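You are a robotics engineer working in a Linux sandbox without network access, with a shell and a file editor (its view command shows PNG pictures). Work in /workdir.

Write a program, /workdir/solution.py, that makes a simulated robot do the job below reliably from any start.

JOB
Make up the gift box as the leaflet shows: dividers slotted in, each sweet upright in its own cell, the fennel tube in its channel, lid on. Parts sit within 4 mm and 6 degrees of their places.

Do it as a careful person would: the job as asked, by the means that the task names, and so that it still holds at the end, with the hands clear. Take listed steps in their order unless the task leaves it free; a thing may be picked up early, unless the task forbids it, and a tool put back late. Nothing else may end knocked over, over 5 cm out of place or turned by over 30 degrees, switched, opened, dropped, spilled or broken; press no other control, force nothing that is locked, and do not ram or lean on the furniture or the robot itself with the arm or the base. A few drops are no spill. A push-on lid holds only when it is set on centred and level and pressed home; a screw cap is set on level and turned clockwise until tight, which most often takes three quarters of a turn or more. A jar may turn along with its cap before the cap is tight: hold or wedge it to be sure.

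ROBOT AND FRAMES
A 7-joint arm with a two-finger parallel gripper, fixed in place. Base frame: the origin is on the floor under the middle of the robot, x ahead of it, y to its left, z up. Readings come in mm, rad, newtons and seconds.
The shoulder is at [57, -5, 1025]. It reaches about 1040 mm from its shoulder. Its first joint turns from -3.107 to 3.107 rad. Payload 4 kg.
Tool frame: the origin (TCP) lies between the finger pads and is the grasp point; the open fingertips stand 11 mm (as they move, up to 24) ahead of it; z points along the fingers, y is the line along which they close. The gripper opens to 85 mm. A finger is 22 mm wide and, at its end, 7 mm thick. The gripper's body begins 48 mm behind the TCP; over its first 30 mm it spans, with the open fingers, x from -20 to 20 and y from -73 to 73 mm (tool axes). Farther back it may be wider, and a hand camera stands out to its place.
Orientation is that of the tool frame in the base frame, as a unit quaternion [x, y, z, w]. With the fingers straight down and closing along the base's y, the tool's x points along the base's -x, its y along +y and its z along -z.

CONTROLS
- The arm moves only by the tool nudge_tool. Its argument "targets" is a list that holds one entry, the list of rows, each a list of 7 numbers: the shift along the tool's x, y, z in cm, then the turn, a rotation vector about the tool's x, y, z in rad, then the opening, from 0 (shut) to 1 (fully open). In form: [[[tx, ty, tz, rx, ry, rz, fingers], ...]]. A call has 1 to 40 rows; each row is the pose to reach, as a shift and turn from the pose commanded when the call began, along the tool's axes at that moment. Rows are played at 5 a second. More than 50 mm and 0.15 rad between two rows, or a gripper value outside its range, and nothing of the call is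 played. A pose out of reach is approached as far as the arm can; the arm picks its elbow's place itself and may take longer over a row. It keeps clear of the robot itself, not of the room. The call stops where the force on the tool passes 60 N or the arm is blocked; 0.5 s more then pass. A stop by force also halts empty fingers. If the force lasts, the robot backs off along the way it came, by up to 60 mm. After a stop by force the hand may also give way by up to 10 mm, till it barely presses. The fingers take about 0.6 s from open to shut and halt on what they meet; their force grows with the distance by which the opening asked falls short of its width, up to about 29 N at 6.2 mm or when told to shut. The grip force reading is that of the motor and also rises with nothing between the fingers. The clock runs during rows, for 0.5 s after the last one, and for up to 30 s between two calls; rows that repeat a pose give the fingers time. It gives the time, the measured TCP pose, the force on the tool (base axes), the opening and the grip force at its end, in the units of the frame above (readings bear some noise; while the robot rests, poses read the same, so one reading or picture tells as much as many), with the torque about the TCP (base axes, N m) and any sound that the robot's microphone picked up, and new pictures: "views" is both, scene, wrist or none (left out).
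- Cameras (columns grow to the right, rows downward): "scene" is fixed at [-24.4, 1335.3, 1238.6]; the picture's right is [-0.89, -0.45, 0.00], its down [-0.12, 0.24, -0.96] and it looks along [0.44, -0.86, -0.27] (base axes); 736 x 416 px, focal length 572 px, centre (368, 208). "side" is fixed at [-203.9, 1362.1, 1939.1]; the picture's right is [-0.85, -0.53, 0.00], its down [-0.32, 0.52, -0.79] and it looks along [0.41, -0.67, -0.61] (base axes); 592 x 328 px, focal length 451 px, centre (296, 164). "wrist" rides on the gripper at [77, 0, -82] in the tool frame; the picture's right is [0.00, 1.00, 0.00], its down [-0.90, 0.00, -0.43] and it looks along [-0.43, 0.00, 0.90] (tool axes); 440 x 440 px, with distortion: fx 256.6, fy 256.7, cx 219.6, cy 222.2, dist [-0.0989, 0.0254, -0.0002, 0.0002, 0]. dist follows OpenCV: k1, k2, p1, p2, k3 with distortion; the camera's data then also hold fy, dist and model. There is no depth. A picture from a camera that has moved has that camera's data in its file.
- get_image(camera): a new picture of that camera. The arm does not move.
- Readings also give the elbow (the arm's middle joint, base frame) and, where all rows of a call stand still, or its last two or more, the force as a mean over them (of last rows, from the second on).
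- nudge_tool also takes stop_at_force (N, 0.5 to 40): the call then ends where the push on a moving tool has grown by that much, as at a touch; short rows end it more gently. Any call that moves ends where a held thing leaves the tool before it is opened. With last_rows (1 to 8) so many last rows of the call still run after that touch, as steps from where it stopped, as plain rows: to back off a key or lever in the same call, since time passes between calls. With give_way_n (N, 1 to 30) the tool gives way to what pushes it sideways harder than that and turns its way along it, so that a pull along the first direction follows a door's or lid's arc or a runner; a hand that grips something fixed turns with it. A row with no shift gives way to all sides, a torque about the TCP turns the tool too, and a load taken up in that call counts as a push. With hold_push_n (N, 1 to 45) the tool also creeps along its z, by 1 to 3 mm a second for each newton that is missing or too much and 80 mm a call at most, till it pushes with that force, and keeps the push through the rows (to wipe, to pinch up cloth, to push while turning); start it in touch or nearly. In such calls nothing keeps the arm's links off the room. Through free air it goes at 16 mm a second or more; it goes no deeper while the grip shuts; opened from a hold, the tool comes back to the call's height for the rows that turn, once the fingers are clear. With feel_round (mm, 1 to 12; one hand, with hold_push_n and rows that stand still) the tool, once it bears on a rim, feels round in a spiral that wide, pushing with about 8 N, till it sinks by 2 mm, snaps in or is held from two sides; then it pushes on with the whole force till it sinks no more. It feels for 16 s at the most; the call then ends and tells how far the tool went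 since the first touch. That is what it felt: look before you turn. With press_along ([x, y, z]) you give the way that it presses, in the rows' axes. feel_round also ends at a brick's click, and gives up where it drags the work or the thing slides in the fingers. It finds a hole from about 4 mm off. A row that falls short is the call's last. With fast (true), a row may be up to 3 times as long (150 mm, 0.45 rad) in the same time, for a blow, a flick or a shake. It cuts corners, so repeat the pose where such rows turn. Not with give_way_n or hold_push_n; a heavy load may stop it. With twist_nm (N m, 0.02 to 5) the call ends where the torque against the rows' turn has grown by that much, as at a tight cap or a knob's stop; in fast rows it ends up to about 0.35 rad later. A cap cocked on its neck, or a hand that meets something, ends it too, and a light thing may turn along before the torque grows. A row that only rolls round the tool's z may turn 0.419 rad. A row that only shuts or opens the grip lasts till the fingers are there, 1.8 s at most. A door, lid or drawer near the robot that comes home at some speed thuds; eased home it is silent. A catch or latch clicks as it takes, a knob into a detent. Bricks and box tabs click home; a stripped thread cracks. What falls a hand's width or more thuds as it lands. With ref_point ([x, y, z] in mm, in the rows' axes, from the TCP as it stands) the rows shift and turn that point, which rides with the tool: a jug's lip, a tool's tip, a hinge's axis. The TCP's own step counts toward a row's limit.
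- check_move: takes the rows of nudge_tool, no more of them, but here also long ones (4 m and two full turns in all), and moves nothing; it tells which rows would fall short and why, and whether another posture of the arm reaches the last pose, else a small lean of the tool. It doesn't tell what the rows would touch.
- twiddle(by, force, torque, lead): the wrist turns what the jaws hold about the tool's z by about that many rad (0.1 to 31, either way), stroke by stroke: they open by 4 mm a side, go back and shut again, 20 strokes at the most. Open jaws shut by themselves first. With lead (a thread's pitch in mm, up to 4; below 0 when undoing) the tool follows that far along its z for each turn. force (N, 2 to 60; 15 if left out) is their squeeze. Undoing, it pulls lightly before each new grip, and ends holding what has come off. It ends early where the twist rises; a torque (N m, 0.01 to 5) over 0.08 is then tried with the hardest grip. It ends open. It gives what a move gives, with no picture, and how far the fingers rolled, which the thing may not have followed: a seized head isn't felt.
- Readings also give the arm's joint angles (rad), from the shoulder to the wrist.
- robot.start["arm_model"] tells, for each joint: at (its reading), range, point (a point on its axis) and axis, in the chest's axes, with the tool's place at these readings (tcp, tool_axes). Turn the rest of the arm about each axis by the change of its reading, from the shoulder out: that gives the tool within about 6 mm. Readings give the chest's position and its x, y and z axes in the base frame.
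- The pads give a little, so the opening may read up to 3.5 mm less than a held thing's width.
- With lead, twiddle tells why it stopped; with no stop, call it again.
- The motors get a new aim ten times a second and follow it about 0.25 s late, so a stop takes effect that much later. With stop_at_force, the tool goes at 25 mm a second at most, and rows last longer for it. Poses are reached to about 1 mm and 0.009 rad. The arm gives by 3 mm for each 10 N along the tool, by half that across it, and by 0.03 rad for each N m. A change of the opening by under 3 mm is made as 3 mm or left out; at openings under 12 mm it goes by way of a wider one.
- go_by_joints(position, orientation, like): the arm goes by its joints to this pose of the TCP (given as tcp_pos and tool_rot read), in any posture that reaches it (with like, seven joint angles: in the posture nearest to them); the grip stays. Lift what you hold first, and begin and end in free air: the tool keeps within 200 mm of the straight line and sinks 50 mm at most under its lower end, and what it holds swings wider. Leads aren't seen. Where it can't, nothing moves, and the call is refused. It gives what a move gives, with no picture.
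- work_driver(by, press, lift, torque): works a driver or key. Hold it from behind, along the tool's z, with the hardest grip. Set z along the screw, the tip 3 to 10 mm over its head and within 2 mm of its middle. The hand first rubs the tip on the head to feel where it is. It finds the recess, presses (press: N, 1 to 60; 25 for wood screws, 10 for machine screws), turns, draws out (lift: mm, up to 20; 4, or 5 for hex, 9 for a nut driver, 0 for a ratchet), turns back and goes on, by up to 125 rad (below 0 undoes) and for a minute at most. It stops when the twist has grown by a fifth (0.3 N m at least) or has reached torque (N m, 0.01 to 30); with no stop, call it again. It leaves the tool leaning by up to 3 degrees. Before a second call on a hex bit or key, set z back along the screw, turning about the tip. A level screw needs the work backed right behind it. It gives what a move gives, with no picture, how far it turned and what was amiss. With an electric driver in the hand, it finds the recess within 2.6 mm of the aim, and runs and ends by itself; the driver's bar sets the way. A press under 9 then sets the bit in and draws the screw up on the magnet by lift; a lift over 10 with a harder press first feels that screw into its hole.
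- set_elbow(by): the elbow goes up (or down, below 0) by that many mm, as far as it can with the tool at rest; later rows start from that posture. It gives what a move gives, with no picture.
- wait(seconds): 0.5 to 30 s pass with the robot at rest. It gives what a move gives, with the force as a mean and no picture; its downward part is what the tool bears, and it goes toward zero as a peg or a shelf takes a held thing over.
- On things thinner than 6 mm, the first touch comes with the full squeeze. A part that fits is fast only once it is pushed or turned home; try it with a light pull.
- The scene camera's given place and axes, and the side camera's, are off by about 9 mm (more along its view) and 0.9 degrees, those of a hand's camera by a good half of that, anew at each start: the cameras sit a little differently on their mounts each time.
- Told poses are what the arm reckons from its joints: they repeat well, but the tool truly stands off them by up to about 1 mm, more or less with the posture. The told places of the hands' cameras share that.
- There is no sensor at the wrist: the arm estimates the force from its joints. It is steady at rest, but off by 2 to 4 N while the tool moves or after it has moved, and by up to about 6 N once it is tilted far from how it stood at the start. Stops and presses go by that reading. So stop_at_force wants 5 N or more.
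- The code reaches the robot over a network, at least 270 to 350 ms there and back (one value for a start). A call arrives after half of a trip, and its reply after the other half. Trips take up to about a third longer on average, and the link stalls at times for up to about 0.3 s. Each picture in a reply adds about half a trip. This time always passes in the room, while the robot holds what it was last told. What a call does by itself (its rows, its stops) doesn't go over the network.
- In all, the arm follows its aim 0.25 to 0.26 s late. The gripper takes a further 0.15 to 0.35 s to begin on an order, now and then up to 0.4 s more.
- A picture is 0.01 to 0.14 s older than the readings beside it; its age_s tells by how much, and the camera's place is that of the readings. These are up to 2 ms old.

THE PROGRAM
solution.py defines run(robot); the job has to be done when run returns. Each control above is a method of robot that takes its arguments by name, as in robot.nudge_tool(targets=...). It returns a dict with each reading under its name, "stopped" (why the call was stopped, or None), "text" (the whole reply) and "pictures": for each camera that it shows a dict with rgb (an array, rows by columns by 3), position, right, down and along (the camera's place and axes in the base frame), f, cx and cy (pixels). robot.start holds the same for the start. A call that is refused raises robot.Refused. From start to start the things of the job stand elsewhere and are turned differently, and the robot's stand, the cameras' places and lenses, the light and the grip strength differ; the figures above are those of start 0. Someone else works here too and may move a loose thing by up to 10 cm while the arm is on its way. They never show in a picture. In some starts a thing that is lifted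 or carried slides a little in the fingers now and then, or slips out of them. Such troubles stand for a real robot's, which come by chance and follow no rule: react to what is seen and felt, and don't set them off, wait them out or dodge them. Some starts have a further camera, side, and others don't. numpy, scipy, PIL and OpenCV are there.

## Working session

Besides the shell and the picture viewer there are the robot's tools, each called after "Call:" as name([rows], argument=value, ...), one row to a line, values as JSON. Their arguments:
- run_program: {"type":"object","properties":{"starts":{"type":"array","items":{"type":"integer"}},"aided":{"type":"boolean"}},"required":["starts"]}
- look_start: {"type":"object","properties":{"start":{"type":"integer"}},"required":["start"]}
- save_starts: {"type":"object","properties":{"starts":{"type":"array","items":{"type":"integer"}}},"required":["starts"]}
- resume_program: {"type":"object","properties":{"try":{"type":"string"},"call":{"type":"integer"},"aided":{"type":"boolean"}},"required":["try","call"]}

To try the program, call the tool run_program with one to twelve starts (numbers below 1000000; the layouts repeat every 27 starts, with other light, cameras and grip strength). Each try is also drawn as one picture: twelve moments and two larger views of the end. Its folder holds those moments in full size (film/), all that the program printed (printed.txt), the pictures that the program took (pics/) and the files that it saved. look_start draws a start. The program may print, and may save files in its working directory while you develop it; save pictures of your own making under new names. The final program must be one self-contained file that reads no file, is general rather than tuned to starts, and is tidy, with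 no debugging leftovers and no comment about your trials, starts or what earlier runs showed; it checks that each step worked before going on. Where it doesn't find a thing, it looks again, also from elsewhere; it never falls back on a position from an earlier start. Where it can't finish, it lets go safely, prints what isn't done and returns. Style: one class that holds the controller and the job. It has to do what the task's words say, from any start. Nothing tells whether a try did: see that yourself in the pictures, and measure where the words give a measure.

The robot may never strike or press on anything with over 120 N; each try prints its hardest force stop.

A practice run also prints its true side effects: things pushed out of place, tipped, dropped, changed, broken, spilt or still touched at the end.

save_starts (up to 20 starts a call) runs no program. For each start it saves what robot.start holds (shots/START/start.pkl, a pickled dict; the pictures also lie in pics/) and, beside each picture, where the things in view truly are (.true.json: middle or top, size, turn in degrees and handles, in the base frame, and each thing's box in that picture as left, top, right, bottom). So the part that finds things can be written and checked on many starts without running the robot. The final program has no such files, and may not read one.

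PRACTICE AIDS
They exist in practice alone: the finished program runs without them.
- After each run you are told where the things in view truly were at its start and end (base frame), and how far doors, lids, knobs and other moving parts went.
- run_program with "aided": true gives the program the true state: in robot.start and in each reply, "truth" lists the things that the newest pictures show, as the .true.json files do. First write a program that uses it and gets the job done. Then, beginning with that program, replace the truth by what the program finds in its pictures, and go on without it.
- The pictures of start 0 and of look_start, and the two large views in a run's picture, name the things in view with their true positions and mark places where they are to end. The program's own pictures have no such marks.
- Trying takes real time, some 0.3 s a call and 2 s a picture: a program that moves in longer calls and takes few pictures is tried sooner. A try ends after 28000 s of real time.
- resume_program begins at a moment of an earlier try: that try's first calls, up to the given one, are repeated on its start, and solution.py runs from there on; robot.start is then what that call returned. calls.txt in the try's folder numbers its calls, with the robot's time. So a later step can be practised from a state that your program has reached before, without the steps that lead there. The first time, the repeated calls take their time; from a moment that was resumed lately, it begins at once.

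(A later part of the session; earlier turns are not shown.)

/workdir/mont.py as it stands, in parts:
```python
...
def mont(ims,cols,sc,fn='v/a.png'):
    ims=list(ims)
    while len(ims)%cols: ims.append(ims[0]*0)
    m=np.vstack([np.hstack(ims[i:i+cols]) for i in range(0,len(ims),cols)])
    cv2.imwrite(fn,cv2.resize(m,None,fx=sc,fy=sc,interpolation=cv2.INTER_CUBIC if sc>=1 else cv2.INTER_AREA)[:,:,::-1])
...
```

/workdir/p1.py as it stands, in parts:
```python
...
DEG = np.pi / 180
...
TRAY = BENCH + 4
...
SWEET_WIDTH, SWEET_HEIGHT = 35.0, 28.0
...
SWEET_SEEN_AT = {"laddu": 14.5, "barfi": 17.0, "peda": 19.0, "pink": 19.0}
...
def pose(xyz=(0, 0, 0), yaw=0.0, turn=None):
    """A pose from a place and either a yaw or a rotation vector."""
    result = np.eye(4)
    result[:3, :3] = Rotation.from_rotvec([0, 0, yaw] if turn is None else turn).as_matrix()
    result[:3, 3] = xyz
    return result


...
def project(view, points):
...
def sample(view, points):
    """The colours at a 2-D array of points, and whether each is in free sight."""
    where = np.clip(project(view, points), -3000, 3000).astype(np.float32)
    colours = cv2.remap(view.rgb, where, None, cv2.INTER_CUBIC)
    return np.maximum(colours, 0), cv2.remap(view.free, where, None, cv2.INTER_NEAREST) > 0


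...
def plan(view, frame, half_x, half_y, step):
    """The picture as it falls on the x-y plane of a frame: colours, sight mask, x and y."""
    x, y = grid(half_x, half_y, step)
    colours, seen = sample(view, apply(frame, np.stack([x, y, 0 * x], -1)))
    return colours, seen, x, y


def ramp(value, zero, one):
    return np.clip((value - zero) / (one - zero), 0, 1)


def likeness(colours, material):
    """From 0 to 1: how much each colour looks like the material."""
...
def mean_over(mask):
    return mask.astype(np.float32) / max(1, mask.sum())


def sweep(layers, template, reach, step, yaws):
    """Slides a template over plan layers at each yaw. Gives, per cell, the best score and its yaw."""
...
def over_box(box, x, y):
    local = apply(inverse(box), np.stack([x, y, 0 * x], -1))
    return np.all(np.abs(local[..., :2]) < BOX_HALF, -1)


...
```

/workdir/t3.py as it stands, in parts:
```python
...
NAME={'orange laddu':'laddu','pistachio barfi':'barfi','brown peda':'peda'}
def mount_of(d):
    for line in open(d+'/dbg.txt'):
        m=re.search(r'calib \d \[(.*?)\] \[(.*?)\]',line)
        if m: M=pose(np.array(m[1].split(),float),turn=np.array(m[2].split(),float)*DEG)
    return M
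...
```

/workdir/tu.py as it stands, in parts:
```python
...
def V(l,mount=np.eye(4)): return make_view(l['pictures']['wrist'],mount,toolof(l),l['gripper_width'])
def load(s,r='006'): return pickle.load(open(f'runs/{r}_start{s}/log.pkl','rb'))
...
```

```bash
cd /workdir && sed -n 1,420p p2.py
```

```text
# ---------------------------------------------------------------- the job

def finger_outline(opening):
    """Points on both fingers, in the tool's frame, from the tips up."""
    points = []
    for up in (*np.arange(0.0, 22.0, 1.5), *np.arange(24.0, 46.0, 3.0)):
        outside = opening / 2 + np.interp(up, (6, 10, 22, 45), (7, 13, 13, 17))
        points.append(corners((-11, 0, 11), (-outside, -opening / 2, opening / 2, outside), [tip_length(opening) - up]))
    return np.vstack(points)


def headroom(tool, opening, box, sweets=()):
    """By how much the hand has to stay over this pose to clear the tray, the box with its dividers and these sweets."""
    points = apply(tool, finger_outline(opening))
    outside = np.max(np.abs(apply(inverse(box), points)[:, :2]) - BOX_HALF, axis=1)
    ground = np.select([outside > 1.5, outside > -CARD - 1.5], [TRAY, BENCH + BOX_HEIGHT], BENCH + GRID_TOP)
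    for sweet in sweets:
        near = np.linalg.norm((points - sweet[:3, 3])[:, :2], axis=1) < SWEET_WIDTH / 2 - 1
        ground[near] = np.maximum(ground[near], sweet[2, 3] + SWEET_HEIGHT)
    return max(0.0, np.max(ground + 0.7 - points[:, 2]))


def awkward(tool, rise):
    """Whether the hand can't work at this pose and that far above it."""
    return not in_reach(tool, rise) or twist(tool) > 100 * DEG


def unmasked(view):
    """The same view for looking at what is between the fingers."""
    return SimpleNamespace(**{**vars(view), "free": np.ones_like(view.free)})


class GiftBoxPacker:
    """Drives the arm and packs the box."""

    def __init__(self, robot):
        self.robot = robot
        self.mount = np.eye(4)
        self.opening = FULL_OPENING
        self.sweet_grips = dict.fromkeys(SWEET_SEEN_AT, SWEET_WIDTH - 1.8)
        self.overview = []
        self.last_seen = {}
        self.box = self.box_view = self.load = self.lifted = None
        self.read(robot.start)
        self.aim = self.tool

    # ------------------------------------------------------------ moving

    def read(self, reply):
        self.reply = reply
        self.tool = pose(reply["tcp_pos"], turn=Rotation.from_quat(reply["tool_rot"]).as_rotvec())
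        self.width = reply["gripper_width"]

    def path(self, stations, step):
        """Poses from the present aim through the stations; the hand never turns through its wrist's stop."""
        heading, lean = heading_and_lean(self.aim)
        wrist = bearing(self.aim[:3, 3]) + self.reply["joint angles"][6]
        last = np.r_[self.aim[:3, 3], wrist + wrap(heading - wrist), lean]
        poses = []
        for station in stations:
            heading, lean = heading_and_lean(station)
            goal = np.r_[station[:3, 3], outward(heading, station[:3, 3], 2 * np.pi), lean]
            change = goal - last
            turn = abs(change[3]) + np.linalg.norm(change[4:])
            count = int(np.ceil(max(np.linalg.norm(change[:3]) / step, turn / 0.14, 0.1)))
            for share in np.arange(1, count + 1) / count:
                at = last + share * change
                poses.append(pose(at[:3], turn=at[4:]) @ hand_axes(at[3], 0))
            last = goal
        return poses

    def play(self, poses, look=False, pressing=False, **options):
        """Plays poses as rows, and keeps track of the pose that the arm aims at, which it only nearly reaches."""
        for first in range(0, len(poses), 40):
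            batch = poses[first:first + 40]
            steps = [inverse(self.aim) @ each for each in batch]
            rows = [[*step[:3, 3] / 10, *turn_of(step), self.opening / FULL_OPENING] for step in steps]
            views = "wrist" if look and first + 40 >= len(poses) else "none"
            self.read(self.robot.nudge_tool(targets=[np.array(rows).tolist()], views=views, **options))
            if self.load:
                self.load.last_at = (self.tool @ self.load.held)[:3, 3]
                if self.width < self.opening + 0.6:
                    dbg("LOST", self.load.name, self.tool[:3, 3], self.width, self.opening)  # DBG
                    self.load = None
            if self.reply["stopped"]:
                self.aim = self.tool
                return False
            error = inverse(batch[-1]) @ self.tool
            small = np.linalg.norm(error[:3, 3]) < 2 and np.linalg.norm(turn_of(error)) < 1 * DEG
            share = 0.0 if pressing else 0.25 if small else 1.0
            self.aim = batch[-1] @ pose(share * error[:3, 3], turn=share * turn_of(error))
        return True

    def move(self, *stations, opening=None, step=45.0, look=False):
        """Moves through free air. With look, gives the wrist camera's view from the end."""
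        if opening is not None:
            self.opening = opening
        for _ in range(3):
            poses = self.path(stations, step)
            if self.play(poses + poses[-1:] * (2 if look else 1), look):
                return self.view() if look else None
            stations = (shifted(self.aim, dz=20), *stations[-2:])
        raise RuntimeError(f"the arm was stopped on its way: {self.reply['stopped']}")

    def travel(self, target, **options):
        """Moves by way of a safe height."""
        stations = [target]
        if np.linalg.norm((target - self.aim)[:2, 3]) > 30:
            stations = [shifted(end, dz=TRAVEL_HEIGHT - end[2, 3]) for end in (self.aim, target)
                        if end[2, 3] < TRAVEL_HEIGHT - 5] + stations
        return self.move(*stations, **options)

    def lower(self, target, force=7.0, step=3.0):
        """Goes to a pose gently, till it is there or meets something. Gives the height that is left."""
        self.play(self.path([target], step), pressing=True, stop_at_force=force)
        dbg("  lower", self.tool[2, 3] - target[2, 3], self.reply["ft_force"], (self.reply["stopped"] or "")[:50])  # DBG
        return self.tool[2, 3] - target[2, 3]

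    def rise(self, height, **options):
        return self.move(shifted(self.aim, dz=height), step=12.0, **options)

    def feel_home(self, seat, clear, force, offsets):
        """Presses the load into its seat from a clear height; where it catches, tries a little to the side."""
        for offset in offsets:
            aim = pose(offset) @ seat
            self.move(shifted(self.aim, dz=seat[2, 3] + clear - self.aim[2, 3]), shifted(aim, dz=clear), step=3.0)
            if self.load and self.lower(shifted(aim, dz=-7), force, 2.0) < 7 + 5:
                return True
        return False

    # ------------------------------------------------------------ holding

    def grip(self, opening):
        self.opening = opening
        for _ in range(3):
            if self.play([self.aim] * 4, pressing=True):
                break

    def grip_softly(self, asked, least):
        """Shuts on a sweet, from the opening asked down, with too little force to dent it. False if it isn't there."""
        for _ in range(20):
            self.grip(asked)
            force = self.reply["finger_force"]
            dbg("  grip", asked, self.width, force)  # DBG
            if 2 <= force <= 6.5 and self.width > asked + 0.7:
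                return True
            self.grip(asked + 6)
            asked += np.clip((force - 5) / 4.5, -1.1, 2.0)
            if asked < least:
                break
        return False

    def lift(self, name, thing, outline, height):
        """Lifts what the fingers have shut on, given its pose and its outline in that frame. False if it isn't held."""
        self.load = self.lifted = SimpleNamespace(name=name, held=inverse(self.tool) @ thing, outline=outline,
                                                  origin=thing, taken_at=self.aim, width=self.width)
        self.rise(height)
        return self.load is not None

    def let_go(self, opening):
        self.load = None
        self.grip(opening)
        self.rise(35)

    def put_back(self):
        """Sets the load down where it was taken."""
        load = self.load
        if load:
            self.rise(30)
            self.travel(shifted(load.taken_at, dz=45))
            self.lower(load.taken_at)
            self.let_go(load.width + 9)

    def slide(self, top, goal):
        """Lays the shut fingers on a light thing's top with about 2 N, and draws it along to the goal."""
        axes = (hand_axes(bearing(top[:3, 3]) + np.pi / 2, 0, roll) for roll in np.arange(-20, 21, 2) * DEG)
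        touch = min((hand_pose(top[:3, 3], each, 0) for each in axes),
                    key=lambda tool: 100 * (not in_reach(tool, 20)) + tool[2, 2])
        self.travel(shifted(touch, dz=15), opening=0.0)
        forces = []
        for height in np.arange(3.5, -3.5, -0.6):
            self.play([shifted(touch, dz=height)] * 5, pressing=True)
            forces.append(self.reply["ft_force"][2])
            if len(forces) > 2 and forces[-1] > np.median(forces[:3]) + 1.6:
                self.play(self.path([goal @ inverse(top) @ self.aim], 1.0), pressing=True)
                break
        dbg("  slide", height, forces)  # DBG
        self.rise(20)

    # ------------------------------------------------------------ looking

    def view(self):
        view = make_view(self.reply["pictures"]["wrist"], self.mount, self.tool, self.width)
        if self.load:
            hide(view, apply(self.tool @ self.load.held, self.load.outline))
        return view

    def look_over(self, point, height, heading=None, pitch=20 * DEG, back=0.0):
        heading = bearing(point) if heading is None else heading
        opening = None if self.load else FULL_OPENING
        if self.aim[2, 3] < TRAVEL_HEIGHT - 50:
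            self.rise(30)
        return self.travel(eye_pose(point, height, heading, pitch, back), opening=opening, look=True)

    def look_round(self, point):
        """Three views of a point from different sides."""
        spots = apply(pose((*point[:2], BENCH + 20), bearing(point)), [(-45, 50, 0), (45, 0, 0), (-45, -50, 0)])
        return [self.look_over(spot, 175, bearing(point)) for spot in spots]

    def survey(self, shift=(0, 0)):
        """Takes pictures of the whole bench."""
        self.overview = [self.look_over((*np.add(spot, shift), BENCH), 390, 0.0, 25 * DEG) for spot in SURVEY_SPOTS]

    def find(self, name, search, least):
        """Finds a thing from close by: where it was last seen, else where pictures of the whole bench show it."""
        near = self.last_seen.get(name)
        for shift in (None, (0, 0), (70, -90), (-30, 90)):
            if shift:
                self.survey(shift)
            if shift or near is None:
                found = [search(view, view.camera[:3, 3] + [60, 0, 0], 240) for view in self.overview]
                near = max(found, key=lambda entry: entry[0])[1][:3, 3]
            view = self.look_over((*near[:2], BENCH), 290, back=25)
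            score, place = search(view, near, 160)
            dbg("find", name, round(score, 2), place[:2, 3], yaw_of(place) / DEG)  # DBG
            if score >= least:
                self.last_seen[name] = place[:3, 3]
                return view, place
        raise RuntimeError(f"no {name} was found")

    # ------------------------------------------------------------ the box

    def look_at_box(self, box):
        middle = apply(box, (0, 0, BOX_HEIGHT))
        return self.look_over(middle, 200, outward(yaw_of(box), middle, np.pi / 2), back=25)

    def find_box(self, span=9.0, lift=0.6):
        """Finds the box anew, and the side that its channel is on."""
        for _ in range(TRIES):
            _, box = self.find("box", search_box, 0.6)
            view = self.look_at_box(box)
            fit = refine_box(view, search_box(view, box[:3, 3], 30)[1], span, lift)
            if fit is None or len(fit.hits) < 60:
                self.last_seen.pop("box")
                self.survey()
                continue
            box = pose((*fit.pose[:2, 3], BENCH), yaw_of(fit.pose))
            if self.box is None:
                self.box = box @ pose(yaw=np.pi * (channel_side(view, fit.pose) < 0))
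            self.box, self.box_view = aligned(box, self.box), view
            dbg("box", self.box[:3, 3], yaw_of(self.box) / DEG, channel_side(view, self.box), len(fit.hits))  # DBG
            return
        raise RuntimeError("the box's rim could not be made out")

    def calibrate_camera(self):
        """Learns how the camera sits on the hand by looking at the box from several sides."""
        for _ in range(TRIES):
            self.find_box(span=12.0, lift=4.0)
            middle = apply(self.box, (0, 0, BOX_HEIGHT))
            sightings = []
            for turn, aside, height in ((70, 0, 230), (0, 70, 250), (0, -70, 250), (-70, 0, 230), (0, 0, 170)):
                spot = middle + aside * pose(yaw=bearing(middle))[:3, 1]
                view = self.look_over(spot, height, bearing(middle) + turn * DEG, back=20)
                fit = refine_box(view, search_box(view, middle, 25)[1], 12.0, 4.0)
                if fit is not None:
                    sightings.append((view, fit))
            if len(sightings) < 4:
                continue
            mount, box, worst = calibrate(sightings, self.mount, self.box)
            dbg("calib", len(sightings), mount[:3, 3], turn_of(mount) / DEG, box[:3, 3], yaw_of(box) / DEG, worst)  # DBG
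            if worst < 0.5:
                self.mount, self.box = mount, box
                for view in self.overview:
                    view.camera = view.told @ mount
                return
        raise RuntimeError("the pictures of the box don't agree")

    def box_in(self, view, within, least_hits=0):
        """The box's pose as a view shows it, or None unless that is near where it was."""
        fit = refine_box(view, self.box, 6.0)
        dbg("  box", fit and (fit.pose[:3, 3], yaw_of(fit.pose) / DEG, len(fit.hits)))  # DBG
        if fit is None or len(fit.hits) < least_hits or apart(fit.pose, self.box) > within:
            return None
        return pose((*fit.pose[:2, 3], BENCH), yaw_of(fit.pose))

    def check_box(self):
        """Takes a new picture of the whole box and brings its pose up to date."""
        self.box_view = self.look_at_box(self.box)
        box = self.box_in(self.box_view, 6.0, 70)
        if box is None:
            self.find_box()
        else:
            self.box = box

    def hover(self, place, bottom, go):
        """Brings the load over the box, which may have been moved meanwhile. Gives the view from there.

        Place gives the tool's goal from the load's pose in the hand, bottom is the height to keep
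        the load at, and go is the way to move. Gives None if the load is lost.
        """
        unmoved = False
        for _ in range(TRIES):
            if not self.load:
                return None
            goal, before = place(self.load.held), self.box
            lowest = apply(goal @ self.load.held, self.load.outline)[:, 2].min()
            view = go(shifted(goal, dz=bottom - lowest), step=25.0, look=True)
            if self.load and (unmoved or self.box_in(view, 4.0) is not None):
                return view
            self.check_box()
            unmoved = apart(before, self.box) < 3
        raise RuntimeError("the box does not stay in its place")

    # ------------------------------------------------------------ the dividers

    def divider_is_in(self, length, x, y, yaw):
        return shows_divider(self.box_view, self.box @ pose((x, y, GRID_TOP), yaw), length)

    def take_divider(self, length):
        """Lifts a divider out of its rack. The load's frame is the middle of its top edge."""
        _, top = self.find("divider", lambda *where: search_divider(*where, length, self.box), 0.8)
        heading = outward(yaw_of(top), top[:3, 3])
        top = pose(top[:3, 3], heading)
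        trace = trace_divider(self.look_over(top[:3, 3], 160, heading, 15 * DEG, back=-12), top, length)
        dbg("  trace", trace and (trace.ends, trace.share))  # DBG
        if trace is None or None in trace.ends or abs(trace.ends[1] - trace.ends[0] - length) > 5:
            return False
        top = trace.pose @ pose((np.mean(trace.ends), 0, 0))
        grasp = hand_pose(apply(top, (1, 0, -9)), hand_axes(yaw_of(top), 15 * DEG), CARD)
        self.move(shifted(grasp, dz=22), opening=13.0)
        if self.lower(grasp) > 2:
            return False
        self.grip(0.0)
        return self.lift("divider", top, corners((-length / 2 - 2, length / 2 + 2), (-4, 4), (0, -DIVIDER_HEIGHT)), 45)

    def see_held_divider(self, view, length):
        """Corrects the divider's pose in the hand from the half of it that shows."""
        expected = view.tool @ self.load.held
        trace = trace_divider(unmasked(view), expected, length, 4.0, start=20.0)
        dbg("  held", trace and (apply(inverse(expected), trace.pose[:3, 3]), wrap(yaw_of(trace.pose) - yaw_of(expected)) / DEG, trace.ends, trace.share))  # DBG
        if trace is not None:
            along = 0.0 if trace.ends[1] is None else trace.ends[1] - length / 2
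            self.load.held = inverse(view.tool) @ trace.pose @ pose((along, 0, 0))

    def slot_divider(self, length, x, y, yaw):
        def seat(held):
            top = self.box @ pose((x, y, GRID_TOP), yaw)
            return pose(top[:3, 3], outward(yaw_of(top), top[:3, 3])) @ inverse(held)

        if not self.take_divider(length):
            return
        for _ in range(3):
            view = self.hover(seat, CARRY_HEIGHT, self.travel)
            if view is None:
                return
            before = seat(self.load.held)
            self.see_held_divider(view, length)
            box = self.box_in(view, 2.0)
            self.box = self.box if box is None else box
            if apart(before, seat(self.load.held)) < 0.6:
                break
        held = self.load.held
        top = seat(held) @ held
        # Off its seat, the divider's ends pass the rim with room to spare.
        if length == LONG:
            askew = top @ pose(yaw=-12 * DEG * np.sign(wrap(yaw_of(top) - bearing(top[:3, 3]))))
        else:
            askew = pose(3 * self.box[:3, 1]) @ top
        self.move(shifted(askew, dz=37) @ inverse(held))
        offsets = [aside * top[:3, 1] for aside in (0, 0.9, -0.9, 1.8, -1.8)]
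        if self.lower(shifted(askew, dz=24) @ inverse(held), 8) < 2 and self.feel_home(seat(held), 24, 12, offsets):
            self.let_go(13.0)
        self.put_back()

    # ------------------------------------------------------------ the sweets

    def sweet_in_cell(self, kind, cell):
        """The pose of the sweet that stands in a cell, in that cell's frame, or None."""
        place = self.box @ pose((*cell, FLOOR))
        sweet = refine_sweet(self.box_view, kind, place[:3, 3])
        if sweet is None:
            return None
        yaw = wrap(yaw_of(sweet) - yaw_of(place), np.pi / 2) if kind == "barfi" else 0.0
        return pose(apply(inverse(place), sweet[:3, 3]), yaw)

    def sweet_is_in(self, kind, cell, within=3.0):
        sweet = self.sweet_in_cell(kind, cell)
        dbg("  sweet?", kind, cell, None if sweet is None else (sweet[:2, 3], yaw_of(sweet) / DEG, refine_sweet.body))  # DBG
        return sweet is not None and np.linalg.norm(sweet[:2, 3]) < within and abs(yaw_of(sweet)) < 4.5 * DEG

    def loose_sweets(self, view, kind, centre, radius):
        return [(score, sweet) for score, sweet in search_sweets(view, kind, centre, radius)
                if not over_box(self.box, sweet[0, 3], sweet[1, 3])]

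    def set_down_pose(self, cell, held):
        """The best pose to let a held sweet go at, and its cost: mostly the height that the sweet has to drop."""
        choices = []
        for quarter in range(4):
            tool = self.box @ pose((*cell, FLOOR), quarter * np.pi / 2) @ inverse(held)
            drop = headroom(tool, SWEET_WIDTH + 4, self.box)
            choices.append((drop + twist(tool) + 100 * awkward(tool, 45), shifted(tool, dz=drop)))
        return min(choices, key=lambda choice: choice[0])

    def plan_sweet_grasp(self, sweet, kind, cell, others):
        """The grasp that keeps the fingers off the other sweets and suits the cell."""
        choices = []
        for pitch in np.array([12, 18, 24, 30]) * DEG:
            held = inverse(hand_pose((0, 0, SWEET_GRIPPED_AT), hand_axes(0, pitch), SWEET_WIDTH))
            cost = self.set_down_pose(cell, held)[0]
            for turn in np.arange(0, 360, 90 if kind == "barfi" else 15) * DEG:
                turned = sweet @ pose(yaw=turn)
                tool = turned @ inverse(held)
                tips = apply(tool, finger_outline(44)[:60])
                gap = min((np.linalg.norm((tips - other)[:, :2], axis=1).min() - SWEET_WIDTH / 2
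                           for other in others), default=99)
                choices.append((cost + 2 * twist(tool) + 3 * max(0, 8 - gap) + 100 * awkward(tool, 45), tool, turned))
        return min(choices, key=lambda choice: choice[0])[1:]
```

```bash
cd /workdir && sed -n 421,900p p2.py
```

```text
    def take_sweet(self, kind, cell):
        """Lifts a loose sweet. The load's frame is the middle of its underside."""
        def search(view, centre, radius):
            return max(self.loose_sweets(view, kind, centre, radius), key=lambda entry: entry[0],
                       default=(0.0, pose(centre)))

        _, sweet = self.find(kind, search, 0.74)
        view = self.look_over(sweet[:3, 3], 185, pitch=15 * DEG)
        sweet = refine_sweet(view, kind, np.r_[sweet[:2, 3], ground_at(view, sweet[:3, 3])])
        if sweet is None:
            dbg("  GONE")  # DBG
            return False
        others = [other[:3, 3] for each in SWEET_SEEN_AT for score, other in search_sweets(view, each, sweet[:3, 3], 75)
                  if score > 0.55 and apart(other, sweet) > 20]
        grasp, sweet = self.plan_sweet_grasp(sweet, kind, cell, others)
        dbg("sweet", kind, sweet[:3, 3], len(others), np.array(heading_and_lean(grasp)[0]) / DEG, np.linalg.norm(heading_and_lean(grasp)[1]) / DEG, refine_sweet.body, search(view, sweet[:3, 3], 10)[0])  # DBG
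        view = self.move(shifted(grasp, dz=24), opening=44.0, look=True)
        seen = refine_sweet(unmasked(view), kind, sweet[:3, 3], shaded=True)
        dbg("  there", None if seen is None else (apply(inverse(sweet), seen[:3, 3])[:2], refine_sweet.body))  # DBG
        if seen is None or apart(seen, sweet) > 4 or self.lower(grasp) > 2:
            return False
        if not self.grip_softly(self.sweet_grips[kind], SWEET_WIDTH - 5):
            return False
        self.sweet_grips[kind] = self.opening + (self.reply["finger_force"] - 4.2) / 12
        sweet = pose(apply(self.tool @ inverse(grasp), sweet[:3, 3]), yaw_of(sweet))
        return self.lift(kind, sweet, corners((-19, 19), (-19, 19), (0, SWEET_HEIGHT)), CARRY_HEIGHT - sweet[2, 3])

    def carry_sweet(self, kind, cell):
        def release(held):
            return self.set_down_pose(cell, held)[1]

        view = self.take_sweet(kind, cell) and self.hover(release, CARRY_HEIGHT, self.move)
        if not view:
            return
        expected = view.tool @ self.load.held
        seen = refine_sweet(unmasked(view), kind, expected[:3, 3], shaded=True)
        dbg("  held", None if seen is None else (apply(inverse(expected), seen[:3, 3])[:2], refine_sweet.body), self.width, self.reply["finger_force"])  # DBG
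        if seen is not None and apart(seen, expected) > 2.5:
            self.load.held = self.load.held @ pose((apply(inverse(expected), seen[:3, 3])[0], 0, 0))
            self.move(shifted(self.aim, *(release(self.load.held) - self.aim)[:2, 3]))
        if self.load and self.lower(release(self.load.held)) < 2:
            self.let_go(SWEET_WIDTH + 4)
        self.put_back()

    def place_sweet(self, kind, cell):
        self.lifted = None
        if self.sweet_in_cell(kind, cell) is None:
            self.carry_sweet(kind, cell)
            self.check_box()
        if self.lifted and self.sweet_in_cell(kind, cell) is None:
            self.rescue_sweet(kind, self.lifted)
        for _ in range(3):
            sweet = self.sweet_in_cell(kind, cell)
            if sweet is None or self.sweet_is_in(kind, cell, 2.2):
                return
            goal = self.box @ pose((*cell, FLOOR + SWEET_HEIGHT))
            self.slide(goal @ sweet, goal @ pose(-0.2 * sweet[:3, 3]))
            self.check_box()

    # ------------------------------------------------------------ a sweet that has fallen

    def standing_sweets(self, near):
        """Kind and pose of each sweet that stands in its cell or, round a point, outside the box."""
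        cells = [(kind, self.box @ pose((*cell, FLOOR)), self.sweet_in_cell(kind, cell)) for kind, cell in CELLS]
        view = self.look_over((*near[:2], BENCH), 300, back=40)
        return ([(kind, place @ sweet) for kind, place, sweet in cells if sweet is not None]
                + [(kind, sweet) for kind in SWEET_SEEN_AT
                   for score, sweet in self.loose_sweets(view, kind, near, 200) if score > 0.72])

    def see_fallen_sweet(self, kind, near, standing):
        """The pose of the middle of a sweet that lies anyhow near a point, or None."""
        def fit(point, radius):
            views = self.look_round(point)
            for view in views:
                for other, sweet in standing:
                    if other == kind:
                        hide(view, apply(sweet, sweet_shape(kind).points + [0, 0, SWEET_HEIGHT / 2]))
            return fit_sweet(views, kind, point, radius)

        for shift in ((0, 0, 0), (0, -110, 0), (0, 110, 0), (-100, 0, 0), (100, 0, 0)):
            score, sweet = fit(near + shift, 75)
            dbg("  fallen?", score, sweet[:3, 3], tilt_of(sweet) / DEG)  # DBG
            if score > 0.25:
                score, sweet = fit(sweet[:3, 3], 20)
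                dbg("  fallen", score, sweet[:3, 3], tilt_of(sweet) / DEG)  # DBG
                if score > 0.35:
                    return sweet if tilt_of(sweet) > 50 * DEG else pose(sweet[:3, 3])
        return None

    def plan_fallen_grasp(self, sweet, shape, others):
        """The grasp and opening that reach deepest past what stands round, and let the hand turn the sweet upright."""
        choices = []
        by_leaflet = apart(sweet, self.box) < 170
        for heading in np.arange(0, 360, 10) * DEG:
            for pitch in np.array([-20, -10, 0, 12, 24]) * DEG:
                axes = hand_axes(heading, pitch)
                opening = np.ptp(apply(sweet, shape.points) @ axes[:3, 1]) + 7
                tool = hand_pose(sweet[:3, 3] + 4 * axes[:3, 2], axes, opening - 7)
                over = headroom(tool, opening, self.box, others)
                skew = np.arcsin(min(1.0, abs(axes[:3, 1] @ sweet[:3, 2])))
                left = min(tilt_of(hand_axes(0, end) @ inverse(axes) @ sweet) for end in RIGHTING_PITCHES)
                unfit = not in_reach(tool, 50) or (by_leaflet and pitch < (10 * DEG if twist(tool) < 80 * DEG else 0))
                cost = 2 * over + 10 * np.sin(2 * skew) + 6 * max(left, 0.2) + 0.5 * twist(tool) + 1000 * unfit
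                choices.append((cost, shifted(tool, dz=over), opening, over, skew / DEG, pitch / DEG, left / DEG))
        dbg("  plan", min(choices, key=lambda choice: choice[0])[2:])  # DBG
        return min(choices, key=lambda choice: choice[0])[1:3]

    def plan_righting(self, spot, others):
        """The pose that sets the load down on a spot as upright as the hand can."""
        choices = []
        for heading in bearing(spot) + np.arange(-90, 91, 15) * DEG:
            for pitch in RIGHTING_PITCHES:
                sweet = hand_axes(heading, pitch) @ self.load.held
                lowest = apply(sweet, self.load.outline)[:, 2].min()
                tool = pose(spot - [*sweet[:2, 3], lowest - 1]) @ hand_axes(heading, pitch)
                over = headroom(tool, self.width + 8, self.box, others)
                choices.append((2 * over + 15 * tilt_of(sweet) + twist(tool) + 1000 * awkward(tool, 50), shifted(tool, dz=over), over, pitch / DEG, tilt_of(sweet) / DEG))
        dbg("  righting", min(choices, key=lambda choice: choice[0])[2:])  # DBG
        return min(choices, key=lambda choice: choice[0])[1]

    def rescue_sweet(self, kind, lost):
        """Stands a sweet that has fallen back on the spot that it came from."""
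        spot, near, shape = lost.origin[:3, 3], lost.last_at, sweet_shape(kind)
        for _ in range(2 * TRIES):
            standing = self.standing_sweets(spot + 0.3 * (self.box[:3, 3] - spot))
            dbg("RESCUE", kind, [other for other, _ in standing].count(kind), len(standing), near)  # DBG
            if [other for other, _ in standing].count(kind) >= len(ROWS):
                return
            sweet = self.see_fallen_sweet(kind, near, standing)
            if sweet is None:
                return
            near, others = sweet[:3, 3], [other for _, other in standing]
            grasp, opening = self.plan_fallen_grasp(sweet, shape, others)
            self.travel(shifted(grasp, dz=35), opening=opening)
            self.lower(grasp)
            if self.grip_softly(opening - 6, 20) and self.lift(kind, sweet, shape.points, CARRY_HEIGHT + 22 - sweet[2, 3]):
                load, goal = self.load, self.plan_righting(spot, others)
                self.move(shifted(goal, dz=CARRY_HEIGHT + 4 - spot[2]), step=25.0)
                if self.load:
                    self.lower(goal)
                    self.let_go(load.width + 8)
                near = load.last_at
            self.check_box()

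    # ------------------------------------------------------------ the tube

    def tube_place(self):
        return self.box @ pose((0, CHANNEL_Y, FLOOR + TUBE_WIDTH / 2))

    def tube_is_in(self):
        place = self.tube_place()
        tube = refine_tube(self.look_over(place[:3, 3], 200, outward(yaw_of(place), place[:3, 3])), place)
        dbg("  tube?", None if tube is None else (apply(inverse(place), tube[:3, 3]), refine_tube.length))  # DBG
        return tube is not None

    def tube_hand(self, tube, pitches, rise):
        """The most upright pose in reach for the hand on the tube, and its pitch."""
        choices = []
        for pitch in pitches:
            for roll in np.arange(-20, 21, 2) * DEG:
                axes = hand_axes(outward(yaw_of(tube), tube[:3, 3]), pitch, roll)
                tool = hand_pose(tube[:3, 3] + 4 * axes[:3, 2], axes, TUBE_WIDTH)
                choices.append((pitch + abs(roll) + 100 * (not in_reach(tool, rise)), tool, pitch))
        return min(choices, key=lambda choice: choice[0])[1:]

    def lay_tube(self):
        _, tube = self.find("fennel tube", search_tube, 0.65)
        tube = refine_tube(self.look_over(tube[:3, 3], 175, outward(yaw_of(tube), tube[:3, 3]), 15 * DEG), tube)
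        if tube is None:
            return
        grasp, pitch = self.tube_hand(tube, np.arange(0, 25, 4) * DEG, 40)
        dbg("tube", tube[:3, 3], yaw_of(tube) / DEG, heading_and_lean(grasp)[1] / DEG)  # DBG
        seen = refine_tube(unmasked(self.move(shifted(grasp, dz=25), opening=25.0, look=True)), tube)
        dbg("  there", None if seen is None else apply(inverse(tube), seen[:3, 3]))  # DBG
        if self.lower(grasp) > 2:
            return
        self.grip(TUBE_WIDTH - 2)
        half = TUBE_WIDTH / 2
        outline = corners((-TUBE_LENGTH / 2, TUBE_LENGTH / 2), (-half, half), (-half, half))
        if not self.lift("fennel tube", tube, outline, CARRY_HEIGHT - TRAY):
            return
        tool = self.tube_hand(self.tube_place(), [pitch], 60)[0]
        self.load.held = inverse(tool) @ aligned(self.tube_place(), tool)

        def release(held):
            tool = aligned(self.tube_place(), facing) @ inverse(held)
            return shifted(tool, dz=headroom(tool, TUBE_WIDTH + 5, self.box))

        facing = tool @ self.load.held
        view = self.hover(release, CARRY_HEIGHT, self.move)
        if view is None:
            return
        expected = view.tool @ self.load.held
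        seen = refine_tube(unmasked(view), expected)
        dbg("  held", None if seen is None else apply(inverse(expected), seen[:3, 3]), self.width, self.reply["finger_force"])  # DBG
        if self.lower(release(self.load.held)) < 2:
            self.let_go(TUBE_WIDTH + 5)
        self.put_back()

    # ------------------------------------------------------------ the lid

    def lid_seat(self, held):
        return min((self.box @ pose((0, 0, LID_ON), half) @ inverse(held) for half in (0, np.pi)), key=twist)

    def lid_is_on(self):
        place = self.box @ pose((0, 0, LID_ON))
        fit = refine_lid(self.look_at_box(self.box), place)
        dbg("  lid?", fit and (apply(inverse(place), fit.pose[:3, 3]), turn_of(inverse(place) @ fit.pose) / DEG, len(fit.hits)))  # DBG
        return fit is not None and apart(fit.pose, place) < 3.5 and tilt_of(fit.pose) < 1.5 * DEG

    def take_lid(self):
        """Lifts the lid by its bow. The load's frame is the middle of its top."""
        view, lid = self.find("lid", search_lid, 0.6)
        fit = refine_lid(view, lid)
        if fit is None:
            return False
        lid = fit.pose
        dbg("lid", lid[:3, 3], turn_of(lid) / DEG)  # DBG
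        choices = []
        for pitch in np.arange(10, 42, 2) * DEG:
            for turn in np.arange(0, 360, 10) * DEG:
                held = inverse(hand_pose((0, 0, 2 + 11 * np.sin(pitch)), hand_axes(turn, pitch), 32))
                tool, seat = lid @ inverse(held), self.lid_seat(held)
                choices.append((4 * pitch + twist(tool) + twist(seat) + 100 * (awkward(tool, 50) + awkward(seat, 40)), tool))
        grasp = min(choices, key=lambda choice: choice[0])[1]
        fit = refine_lid(self.travel(shifted(grasp, dz=30), opening=55.0, look=True), lid)
        dbg("  there", fit and (apply(inverse(lid), fit.pose[:3, 3]), len(fit.hits)))  # DBG
        if fit is None or apart(fit.pose, lid) > 4 or self.lower(grasp) > 2:
            return False
        self.grip(0.0)
        return self.lift("lid", lid, np.zeros((1, 3)), 50)

    def close_lid(self):
        if not self.take_lid():
            return
        for _ in range(2):
            view = self.travel(shifted(self.lid_seat(self.load.held), dz=25), step=25.0, look=True)
            if not self.load:
                return
            fit = refine_lid(view, view.tool @ self.load.held)
            dbg("  held", fit and ((inverse(view.tool @ self.load.held) @ fit.pose)[:3, 3], turn_of(inverse(view.tool @ self.load.held) @ fit.pose) / DEG, len(fit.hits)), self.width)  # DBG
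            if fit is not None:
                self.load.held = inverse(view.tool) @ fit.pose
        offsets = [self.box[:3, :3] @ (x, y, 0) for x, y in ((0, 0), (1.5, 1.5), (-1.5, -1.5), (1.5, -1.5), (-1.5, 1.5))]
        if self.feel_home(self.lid_seat(self.load.held), 22, 15, offsets):
            self.let_go(50.0)
        self.put_back()

    # ------------------------------------------------------------ the steps

    def achieve(self, is_done, attempt, *which):
        for _ in range(TRIES):
            if is_done(*which):
                return
            attempt(*which)
        if not is_done(*which):
            raise RuntimeError("several tries failed")

    def cells_in_order(self):
        """The cells nearest to the sweets come first, so that no sweet is carried over an empty one."""
        found = [entry for view in self.overview for kind in ("barfi", "peda")
                 for entry in self.loose_sweets(view, kind, view.camera[:3, 3] + [60, 0, 0], 240)]
        tray = np.median([sweet[:3, 3] for score, sweet in found if score > 0.7] or [self.box[:3, 3]], axis=0)
        return sorted(CELLS, key=lambda entry: np.linalg.norm(apply(self.box, (*entry[1], 0)) - tray))

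    def run(self):
        self.survey()
        self.calibrate_camera()
        self.check_box()
        for divider in DIVIDERS:
            self.achieve(self.divider_is_in, lambda *d: (self.slot_divider(*d), self.check_box()), *divider)
        for kind, cell in self.cells_in_order() * 2:
            self.achieve(self.sweet_is_in, self.place_sweet, kind, cell)
        for _ in range(TRIES):
            self.lay_tube()
            self.check_box()
            if self.tube_is_in():
                break
        self.check_box()
        for _ in range(2):
            self.close_lid()
            if self.lid_is_on():
                break


def run(robot):
    GiftBoxPacker(robot).run()
```

```bash
cd /workdir && ls runs | tail -20 && cat tu.py mont.py t3.py ev.py && ls runs/015*/ && ls runs/015*/pics | wc -l && grep -n "RESCUE" -A8 runs/015*/dbg.txt | head -80
```

```text
007_start1
007_start6
008_start6
009_start0
009_start10
009_start13
009_start22
009_start23
009_start8
010_start6
011_start0
011_start1
011_start2
011_start3
011_start4
011_start5
012_start3
013_start2
014_start4
015_start2
from p1 import *
exec(open("p1b.py").read())
import pickle,time
from mont import mont
np.set_printoptions(linewidth=200,suppress=True,precision=2)
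def toolof(l):
    T=pose(l['tcp_pos']); T[:3,:3]=Rotation.from_quat(l['tool_rot']).as_matrix(); return T
def V(l,mount=np.eye(4)): return make_view(l['pictures']['wrist'],mount,toolof(l),l['gripper_width'])
def load(s,r='006'): return pickle.load(open(f'runs/{r}_start{s}/log.pkl','rb'))
SS=(1,3,5,8,10,11,12,13,18,22)
def err(P,t,per=360): return np.r_[P[:2,3]-t['centre'][:2],P[2,3]-760,wrap(yaw_of(P)/DEG-t['yaw'],per)]
import pickle,cv2,numpy as np,sys
def mont(ims,cols,sc,fn='v/a.png'):
    ims=list(ims)
    while len(ims)%cols: ims.append(ims[0]*0)
    m=np.vstack([np.hstack(ims[i:i+cols]) for i in range(0,len(ims),cols)])
    cv2.imwrite(fn,cv2.resize(m,None,fx=sc,fy=sc,interpolation=cv2.INTER_CUBIC if sc>=1 else cv2.INTER_AREA)[:,:,::-1])
if __name__=='__main__':
    L=pickle.load(open(sys.argv[1]+'/log.pkl','rb'))
    idx=eval(sys.argv[2]); mont([L[i]['pictures']['wrist']['rgb'] for i in idx],int(sys.argv[3]),float(sys.argv[4]),sys.argv[5] if len(sys.argv)>5 else 'v/a.png')
from tu import *
exec(open('p1b.py').read())
import re,sys
NAME={'orange laddu':'laddu','pistachio barfi':'barfi','brown peda':'peda'}
def mount_of(d):
    for line in open(d+'/dbg.txt'):
        m=re.search(r'calib \d \[(.*?)\] \[(.*?)\]',line)
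        if m: M=pose(np.array(m[1].split(),float),turn=np.array(m[2].split(),float)*DEG)
    return M
def draw(view,shape,P):
    im=view.rgb.astype(np.uint8).copy(); pts=apply(P,shape.points); n=shape.areas@P[:3,:3].T
    vis=n@(view.camera[:3,3]-P[:3,3])>0
    c=project(view,P[:3,3]).astype(int)
    im=cv2.resize(im,None,fx=2,fy=2)
    for q,m in zip(project(view,pts[vis]),shape.materials[vis]): cv2.circle(im,tuple((2*q+.5).astype(int)),1,(0,0,255) if m=='white' else (255,255,0),-1)
    im=np.pad(im,((90,90),(90,90),(0,0))); c=np.clip(2*c,0,879)
    return im[c[1]:c[1]+180,c[0]:c[0]+180]
if __name__=='__main__':
  ims=[]
  for r,s in [('013',2),('014',4)]:
    d=f'runs/{r}_start{s}'; L=load(s,r); M=mount_of(d); kind=None
    for line in open(d+'/dbg.txt'):
        if line.split()[1]=='sweet': kind=line.split()[2]
        if 'VIEWS' in line:
            i=int(line.split()[0][1:]); c=np.array(line.split('[')[1].split(']')[0].split(),float)
            vs=[V(L[j],M) for j in (i-2,i-1,i)]; t0=time.time()
            sc,P=fit_sweet(vs,kind,c,55)
            T=min((t for t in L[i]['truth'] if NAME.get(t['name'])==kind),key=lambda t:np.linalg.norm(P[:3,3]-t['centre']),default=None)
            print(s,i,kind,'%.2f'%sc,'tilt %d'%(tilt_of(P)/DEG),T and (T['tilt'],P[:3,3]-T['centre']),'%.1fs'%(time.time()-t0))
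            ims.append(draw(vs[1],sweet_shape(kind),P))
  mont(ims,8,1.0)
"""Compact judgement of aided runs from the truth in their logs."""
from tu import *
import sys,glob
NAME={'orange laddu':'laddu','pistachio barfi':'barfi','brown peda':'peda'}
def judge(d):
    L=pickle.load(open(d+'/log.pkl','rb')); Ts=[l['truth'] for l in L if l.get('truth')]
    if not Ts: return 'no truth'
    T=Ts[-1]; b=[t for t in T if t['name']=='open gift box'][0]; B=inverse(pose((*b['centre'][:2],760),b['yaw']*DEG)); o=[]; worst=0
    for t in T:
        p=apply(B,t['centre']); n=t['name']
        if n in NAME:
            e=min(np.hypot(p[0]-x,p[1]-y) for y,ks in ROWS for x,k in zip(CELL_X,ks) if k==NAME[n]); worst=max(worst,e)
            o.append('%.1f'%e+('(%d)'%wrap(t['yaw']-b['yaw'],90) if 'barfi' in n else '')+('T%d'%t['tilt'] if t['tilt']>2 else '')+('Z%d'%p[2] if abs(p[2]-18)>1 else ''))
        elif 'divider' in n:
            e=min(np.hypot(p[0]-x,p[1]-y) for l,x,y,_ in DIVIDERS if l==t['size'][0])
            if e>2 or abs(p[2]-14)>1 or t['tilt']>1: o.append('DIV %.1f z%d t%d'%(e,p[2],t['tilt']))
        elif 'lid' in n: o.append('lid %.1f z%d t%d y%d'%(np.hypot(*p[:2]),p[2],t['tilt'],wrap(t['yaw']-b['yaw'],180)))
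        elif 'box' not in n: o.append('%s %s'%(n,p.round(1)))
    return ' '.join(o)
if __name__=='__main__':
    for d in sorted(glob.glob('runs/%s_start*'%sys.argv[1])): print(d[14:],judge(d))
calls.txt
dbg.txt
film
film.png
log.pkl
pics
printed.txt
solution.py
158
15:#21 RESCUE peda 0 7 [567.57 112.42 803.55]
16-#24   fallen? 0.24 [556.3   49.14 781.2 ] 101.70
17-#27   fallen? 0.71 [556.88  49.83 778.09] 101.64
18-#30   fallen 0.60 [555.99  47.97 780.3 ] 100.14
19-#30   plan (40.96 0.00 3.02 0.00 45.23)
20-#32   lower -0.64 (1.40 -0.30 0.10) 
21-#33   grip 34.96 35.60 0.70
22-#35   grip 34.01 35.30 2.30
23-#36   righting (0.00 55.00 45.27)
--
26:#42 RESCUE peda 1 5 [563.57 -20.51 784.36]
27-#45   fallen? 0.34 [560.59 -84.5  776.93] 3.89
28-#48   fallen 0.55 [560.63 -83.89 777.27] 9.77
29-#48   plan (40.74 0.00 0.00 12.00 0.00)
30-#50   lower 0.39 (0.80 -0.10 0.10) 
31-#51   grip 34.74 35.60 0.60
32-#53   grip 33.76 35.60 5.10
33-#54   righting (0.00 12.00 0.25)
34-#56   lower 0.87 (0.50 -1.20 1.30) 
--
36:#60 RESCUE peda 1 5 [563.7 -20.8 779.7]
37-#63   fallen? 0.35 [573.69 -25.01 784.47] 109.50
38-#66   fallen 0.38 [573.5  -24.93 785.19] 110.88
39-#66   plan (40.99 0.00 2.54 -20.00 35.98)
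40-#68   lower -0.16 (-0.40 2.00 -0.20) 
41-#69   grip 34.99 35.30 0.00
42-#71   grip 33.89 34.60 2.20
43-#72   righting (0.00 55.00 35.76)
44-#74   lower -0.53 (0.90 -0.30 -0.70) 
--
46:#78 RESCUE peda 2 9 [563.39 -20.68 782.46]
47-#81   fallen? 0.14 [551.85  -4.78 774.32] 102.07
48-#84   fallen? 0.50 [ 556.67 -148.66  777.06] 0.86
49-#87   fallen 0.54 [ 557.11 -148.41  776.1 ] 7.70
50-#87   plan (41.05 0.00 0.00 12.00 0.00)
51-#89   lower -0.41 (-0.70 -0.50 0.20) 
52-#90   grip 35.05 35.60 0.00
53-#92   grip 33.95 35.60 4.10
54-#93   righting (0.00 12.00 0.23)
--
57:#99 RESCUE peda 2 9 [563.45 -20.65 801.09]
58-#102   fallen? 0.25 [562.27 -19.84 808.02] 12.72
59-#105   fallen? 0.11 [626.21 -95.27 769.22] 161.74
60-#108   fallen? 0.11 [519.93   3.51 772.44] 128.77
61-#111   fallen? 0.04 [532.06  -8.53 784.13] 116.06
62-#114   fallen? 0.04 [581.11 -28.77 812.62] 102.54
63-#114   sweet? peda (-69 -57) None
64-#115 find peda 0.87 [565.43 -20.81] 0.00
65-#116   GONE
```

```bash
cd /workdir && cat > t4.py <<'EOF'
from t3 import *
import glob
def search2(view, kind, centre, radius):
    step = 1.5
    colours, seen, x, y = plan(view, pose((*centre[:2], TRAY + SWEET_SEEN_AT[kind])), radius + 30, radius + 30, step)
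    like = likeness(1.3*colours, kind)
    if kind == "peda":
        like = np.maximum(like, cv2.morphologyEx(like, cv2.MORPH_CLOSE, cv2.getStructuringElement(cv2.MORPH_ELLIPSE,(11,11))))
    def template(u, v):
        r = np.hypot(u, v)
        return [mean_over(r < 12.5) - 1.5 * mean_over((r > 20) & (r < 25))]
    score, _ = sweep([like * seen], template, 26, step, [0.0])
    if kind == "peda":
        top = plan(view, pose((*centre[:2], TRAY + SWEET_HEIGHT)), radius + 30, radius + 30, step)[0]
        score *= ramp(cv2.blur(likeness(top, "sprinkle"), (9, 9)), 0.02, 0.12)
    score[np.hypot(x, y) > radius] = -1
    found = []
    while score.max() > 0.35 and len(found) < 12:
        at = np.unravel_index(np.argmax(score), score.shape)
        found.append((float(score[at]), pose((centre[0] + x[at], centre[1] + y[at], TRAY))))
        score[np.hypot(x - x[at], y - y[at]) < 28] = -1
    return found
if __name__=='__main__':
  res={}; false={}
  for d in sorted(glob.glob('runs/011_*')+glob.glob('runs/009_*')):
    L=pickle.load(open(d+'/log.pkl','rb'))
    try: M=mount_of(d)
    except Exception: continue
    n=0
    for i,l in enumerate(L):
        if 'wrist' not in (l.get('pictures') or {}) or not l.get('truth') or l['gripper_width']<80: continue
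        v=V(l,M); h=v.camera[2,3]-760
        if h<250: continue
        n+=1
        if n%3: continue
        b=[t for t in l['truth'] if t['name']=='open gift box']
        if not b: continue
        B=pose((*b[0]['centre'][:2],760),b[0]['yaw']*DEG)
        for k in ('laddu','barfi','peda'):
          for nm,f in (('old',search_sweets),('new',search2)):
            fs=[e for e in f(v,k,v.camera[:3,3]+[40,0,0],240) if not over_box(B,e[1][0,3],e[1][1,3])]; used=set()
            for t in l['truth']:
                if NAME.get(t['name'])!=k or over_box(B,np.float64(t['centre'][0]),np.float64(t['centre'][1])): continue
                c=np.array(t['centre'],float); ring=c+np.array([(np.cos(a)*22,np.sin(a)*22,0) for a in np.arange(8)*np.pi/4])
                dist=np.linalg.norm(c[:2]-v.camera[:2,3]-[40,0])
                m=[(j,e) for j,e in enumerate(fs) if np.linalg.norm(e[1][:2,3]-c[:2])<12]
                used|={j for j,e in m}
                if not sample(v,ring[None])[1].all() or dist>230: continue
                ang=np.arctan2(np.linalg.norm(c[:2]-v.camera[:2,3]),h-20)/DEG
                res.setdefault((k,nm,int(ang//15),h>340),[]).append(m[0][1][0] if m else 0)
            for j,e in enumerate(fs):
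                if j not in used: false.setdefault((k,nm),[]).append(round(e[0],2))
  for k in sorted(res): print(k,len(res[k]),np.percentile(res[k],[0,5,50]))
  for k in false: print(k,len(false[k]),sorted(false[k])[::-1][:12])
EOF
time python3 t4.py
```

```text
('barfi', 'new', 0, np.False_) 23 [0.96 0.97 0.98]
('barfi', 'new', 0, np.True_) 6 [0.99 0.99 1.  ]
('barfi', 'new', 1, np.False_) 46 [0.95 0.96 0.98]
('barfi', 'new', 1, np.True_) 4 [1. 1. 1.]
('barfi', 'new', 2, np.False_) 2 [0.96 0.96 0.97]
('barfi', 'old', 0, np.False_) 23 [0.96 0.97 0.99]
('barfi', 'old', 0, np.True_) 6 [0.99 0.99 1.  ]
('barfi', 'old', 1, np.False_) 46 [0.94 0.95 0.98]
('barfi', 'old', 1, np.True_) 4 [0.99 0.99 1.  ]
('barfi', 'old', 2, np.False_) 2 [0.94 0.94 0.96]
('laddu', 'new', 0, np.False_) 17 [0.94 0.95 0.97]
('laddu', 'new', 0, np.True_) 9 [0.94 0.94 0.98]
('laddu', 'new', 1, np.False_) 32 [0.92 0.94 0.97]
('laddu', 'new', 1, np.True_) 4 [0.92 0.93 0.98]
('laddu', 'new', 2, np.False_) 4 [0.92 0.92 0.96]
('laddu', 'old', 0, np.False_) 17 [0.93 0.94 0.97]
('laddu', 'old', 0, np.True_) 9 [0.93 0.93 0.98]
('laddu', 'old', 1, np.False_) 32 [0.91 0.92 0.96]
('laddu', 'old', 1, np.True_) 4 [0.92 0.92 0.97]
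('laddu', 'old', 2, np.False_) 4 [0.91 0.91 0.92]
('peda', 'new', 0, np.False_) 15 [0.92 0.97 1.  ]
('peda', 'new', 0, np.True_) 3 [1. 1. 1.]
('peda', 'new', 1, np.False_) 49 [0.41 0.91 1.  ]
('peda', 'new', 1, np.True_) 5 [0.97 0.98 1.  ]
('peda', 'new', 2, np.False_) 8 [0.   0.   0.92]
('peda', 'old', 0, np.False_) 15 [0.7  0.83 0.98]
('peda', 'old', 0, np.True_) 3 [0.94 0.95 0.99]
('peda', 'old', 1, np.False_) 49 [0.   0.74 0.94]
('peda', 'old', 1, np.True_) 5 [0.83 0.84 0.92]
('peda', 'old', 2, np.False_) 8 [0.   0.   0.61]
('barfi', 'old') 48 [0.73, 0.72, 0.72, 0.72, 0.72, 0.72, 0.71, 0.71, 0.71, 0.71, 0.7, 0.7]
('barfi', 'new') 76 [0.77, 0.77, 0.76, 0.76, 0.76, 0.76, 0.76, 0.76, 0.76, 0.75, 0.75, 0.74]
('peda', 'new') 198 [0.82, 0.74, 0.73, 0.73, 0.72, 0.71, 0.7, 0.69, 0.68, 0.67, 0.66, 0.64]
real	0m33.543s
user	0m31.779s
sys	0m5.189s
```

```bash
cd /workdir && cat > t5.py <<'EOF'
from t4 import *
bad=[];fp=[]
def crop(v,p,txt):
    c=np.clip(project(v,p).astype(int),0,439); im=np.pad(v.rgb.astype(np.uint8),((30,30),(30,30),(0,0)))[c[1]:c[1]+60,c[0]:c[0]+60]
    im=cv2.resize(im,None,fx=2,fy=2,interpolation=cv2.INTER_CUBIC); cv2.putText(im,txt,(2,12),0,0.4,(255,255,0)); return im
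for d in sorted(glob.glob('runs/011_*')+glob.glob('runs/009_*')+glob.glob('runs/015_*')):
    L=pickle.load(open(d+'/log.pkl','rb'))
    try: M=mount_of(d)
    except Exception: continue
    n=0
    for i,l in enumerate(L):
        if 'wrist' not in (l.get('pictures') or {}) or not l.get('truth') or l['gripper_width']<80: continue
        v=V(l,M); h=v.camera[2,3]-760
        if h<250: continue
        n+=1
        if n%3 and '015' not in d: continue
        b=[t for t in l['truth'] if t['name']=='open gift box']
        if not b: continue
        B=pose((*b[0]['centre'][:2],760),b[0]['yaw']*DEG)
        for k in ('barfi','peda'):
            fs=[e for e in search2(v,k,v.camera[:3,3]+[40,0,0],240) if not over_box(B,e[1][0,3],e[1][1,3])]; used=set()
            for t in l['truth']:
                if NAME.get(t['name'])!=k or over_box(B,np.float64(t['centre'][0]),np.float64(t['centre'][1])): continue
                c=np.array(t['centre'],float); ring=c+np.array([(np.cos(a)*22,np.sin(a)*22,0) for a in np.arange(8)*np.pi/4])
                dist=np.linalg.norm(c[:2]-v.camera[:2,3]-[40,0])
                m=[(j,e) for j,e in enumerate(fs) if np.linalg.norm(e[1][:2,3]-c[:2])<12]
                used|={j for j,e in m}
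                if not sample(v,ring[None])[1].all() or dist>230: continue
                s=m[0][1][0] if m else 0
                if s<0.85 and t['tilt']<5: bad.append(crop(v,c,'%.2f %s'%(s,d[5:8]+d[14:])))
            for j,e in enumerate(fs):
                if j not in used and e[0]>0.66: fp.append((e[0],crop(v,e[1][:3,3]+[0,0,15],'F%.2f %s'%(e[0],k))))
print(len(bad),len(fp))
fp.sort(key=lambda e:-e[0])
mont(bad[:16]+[f[1] for f in fp[::max(1,len(fp)//16)]][:16],8,1.0)
EOF
python3 t5.py
```

```text
25 28
```

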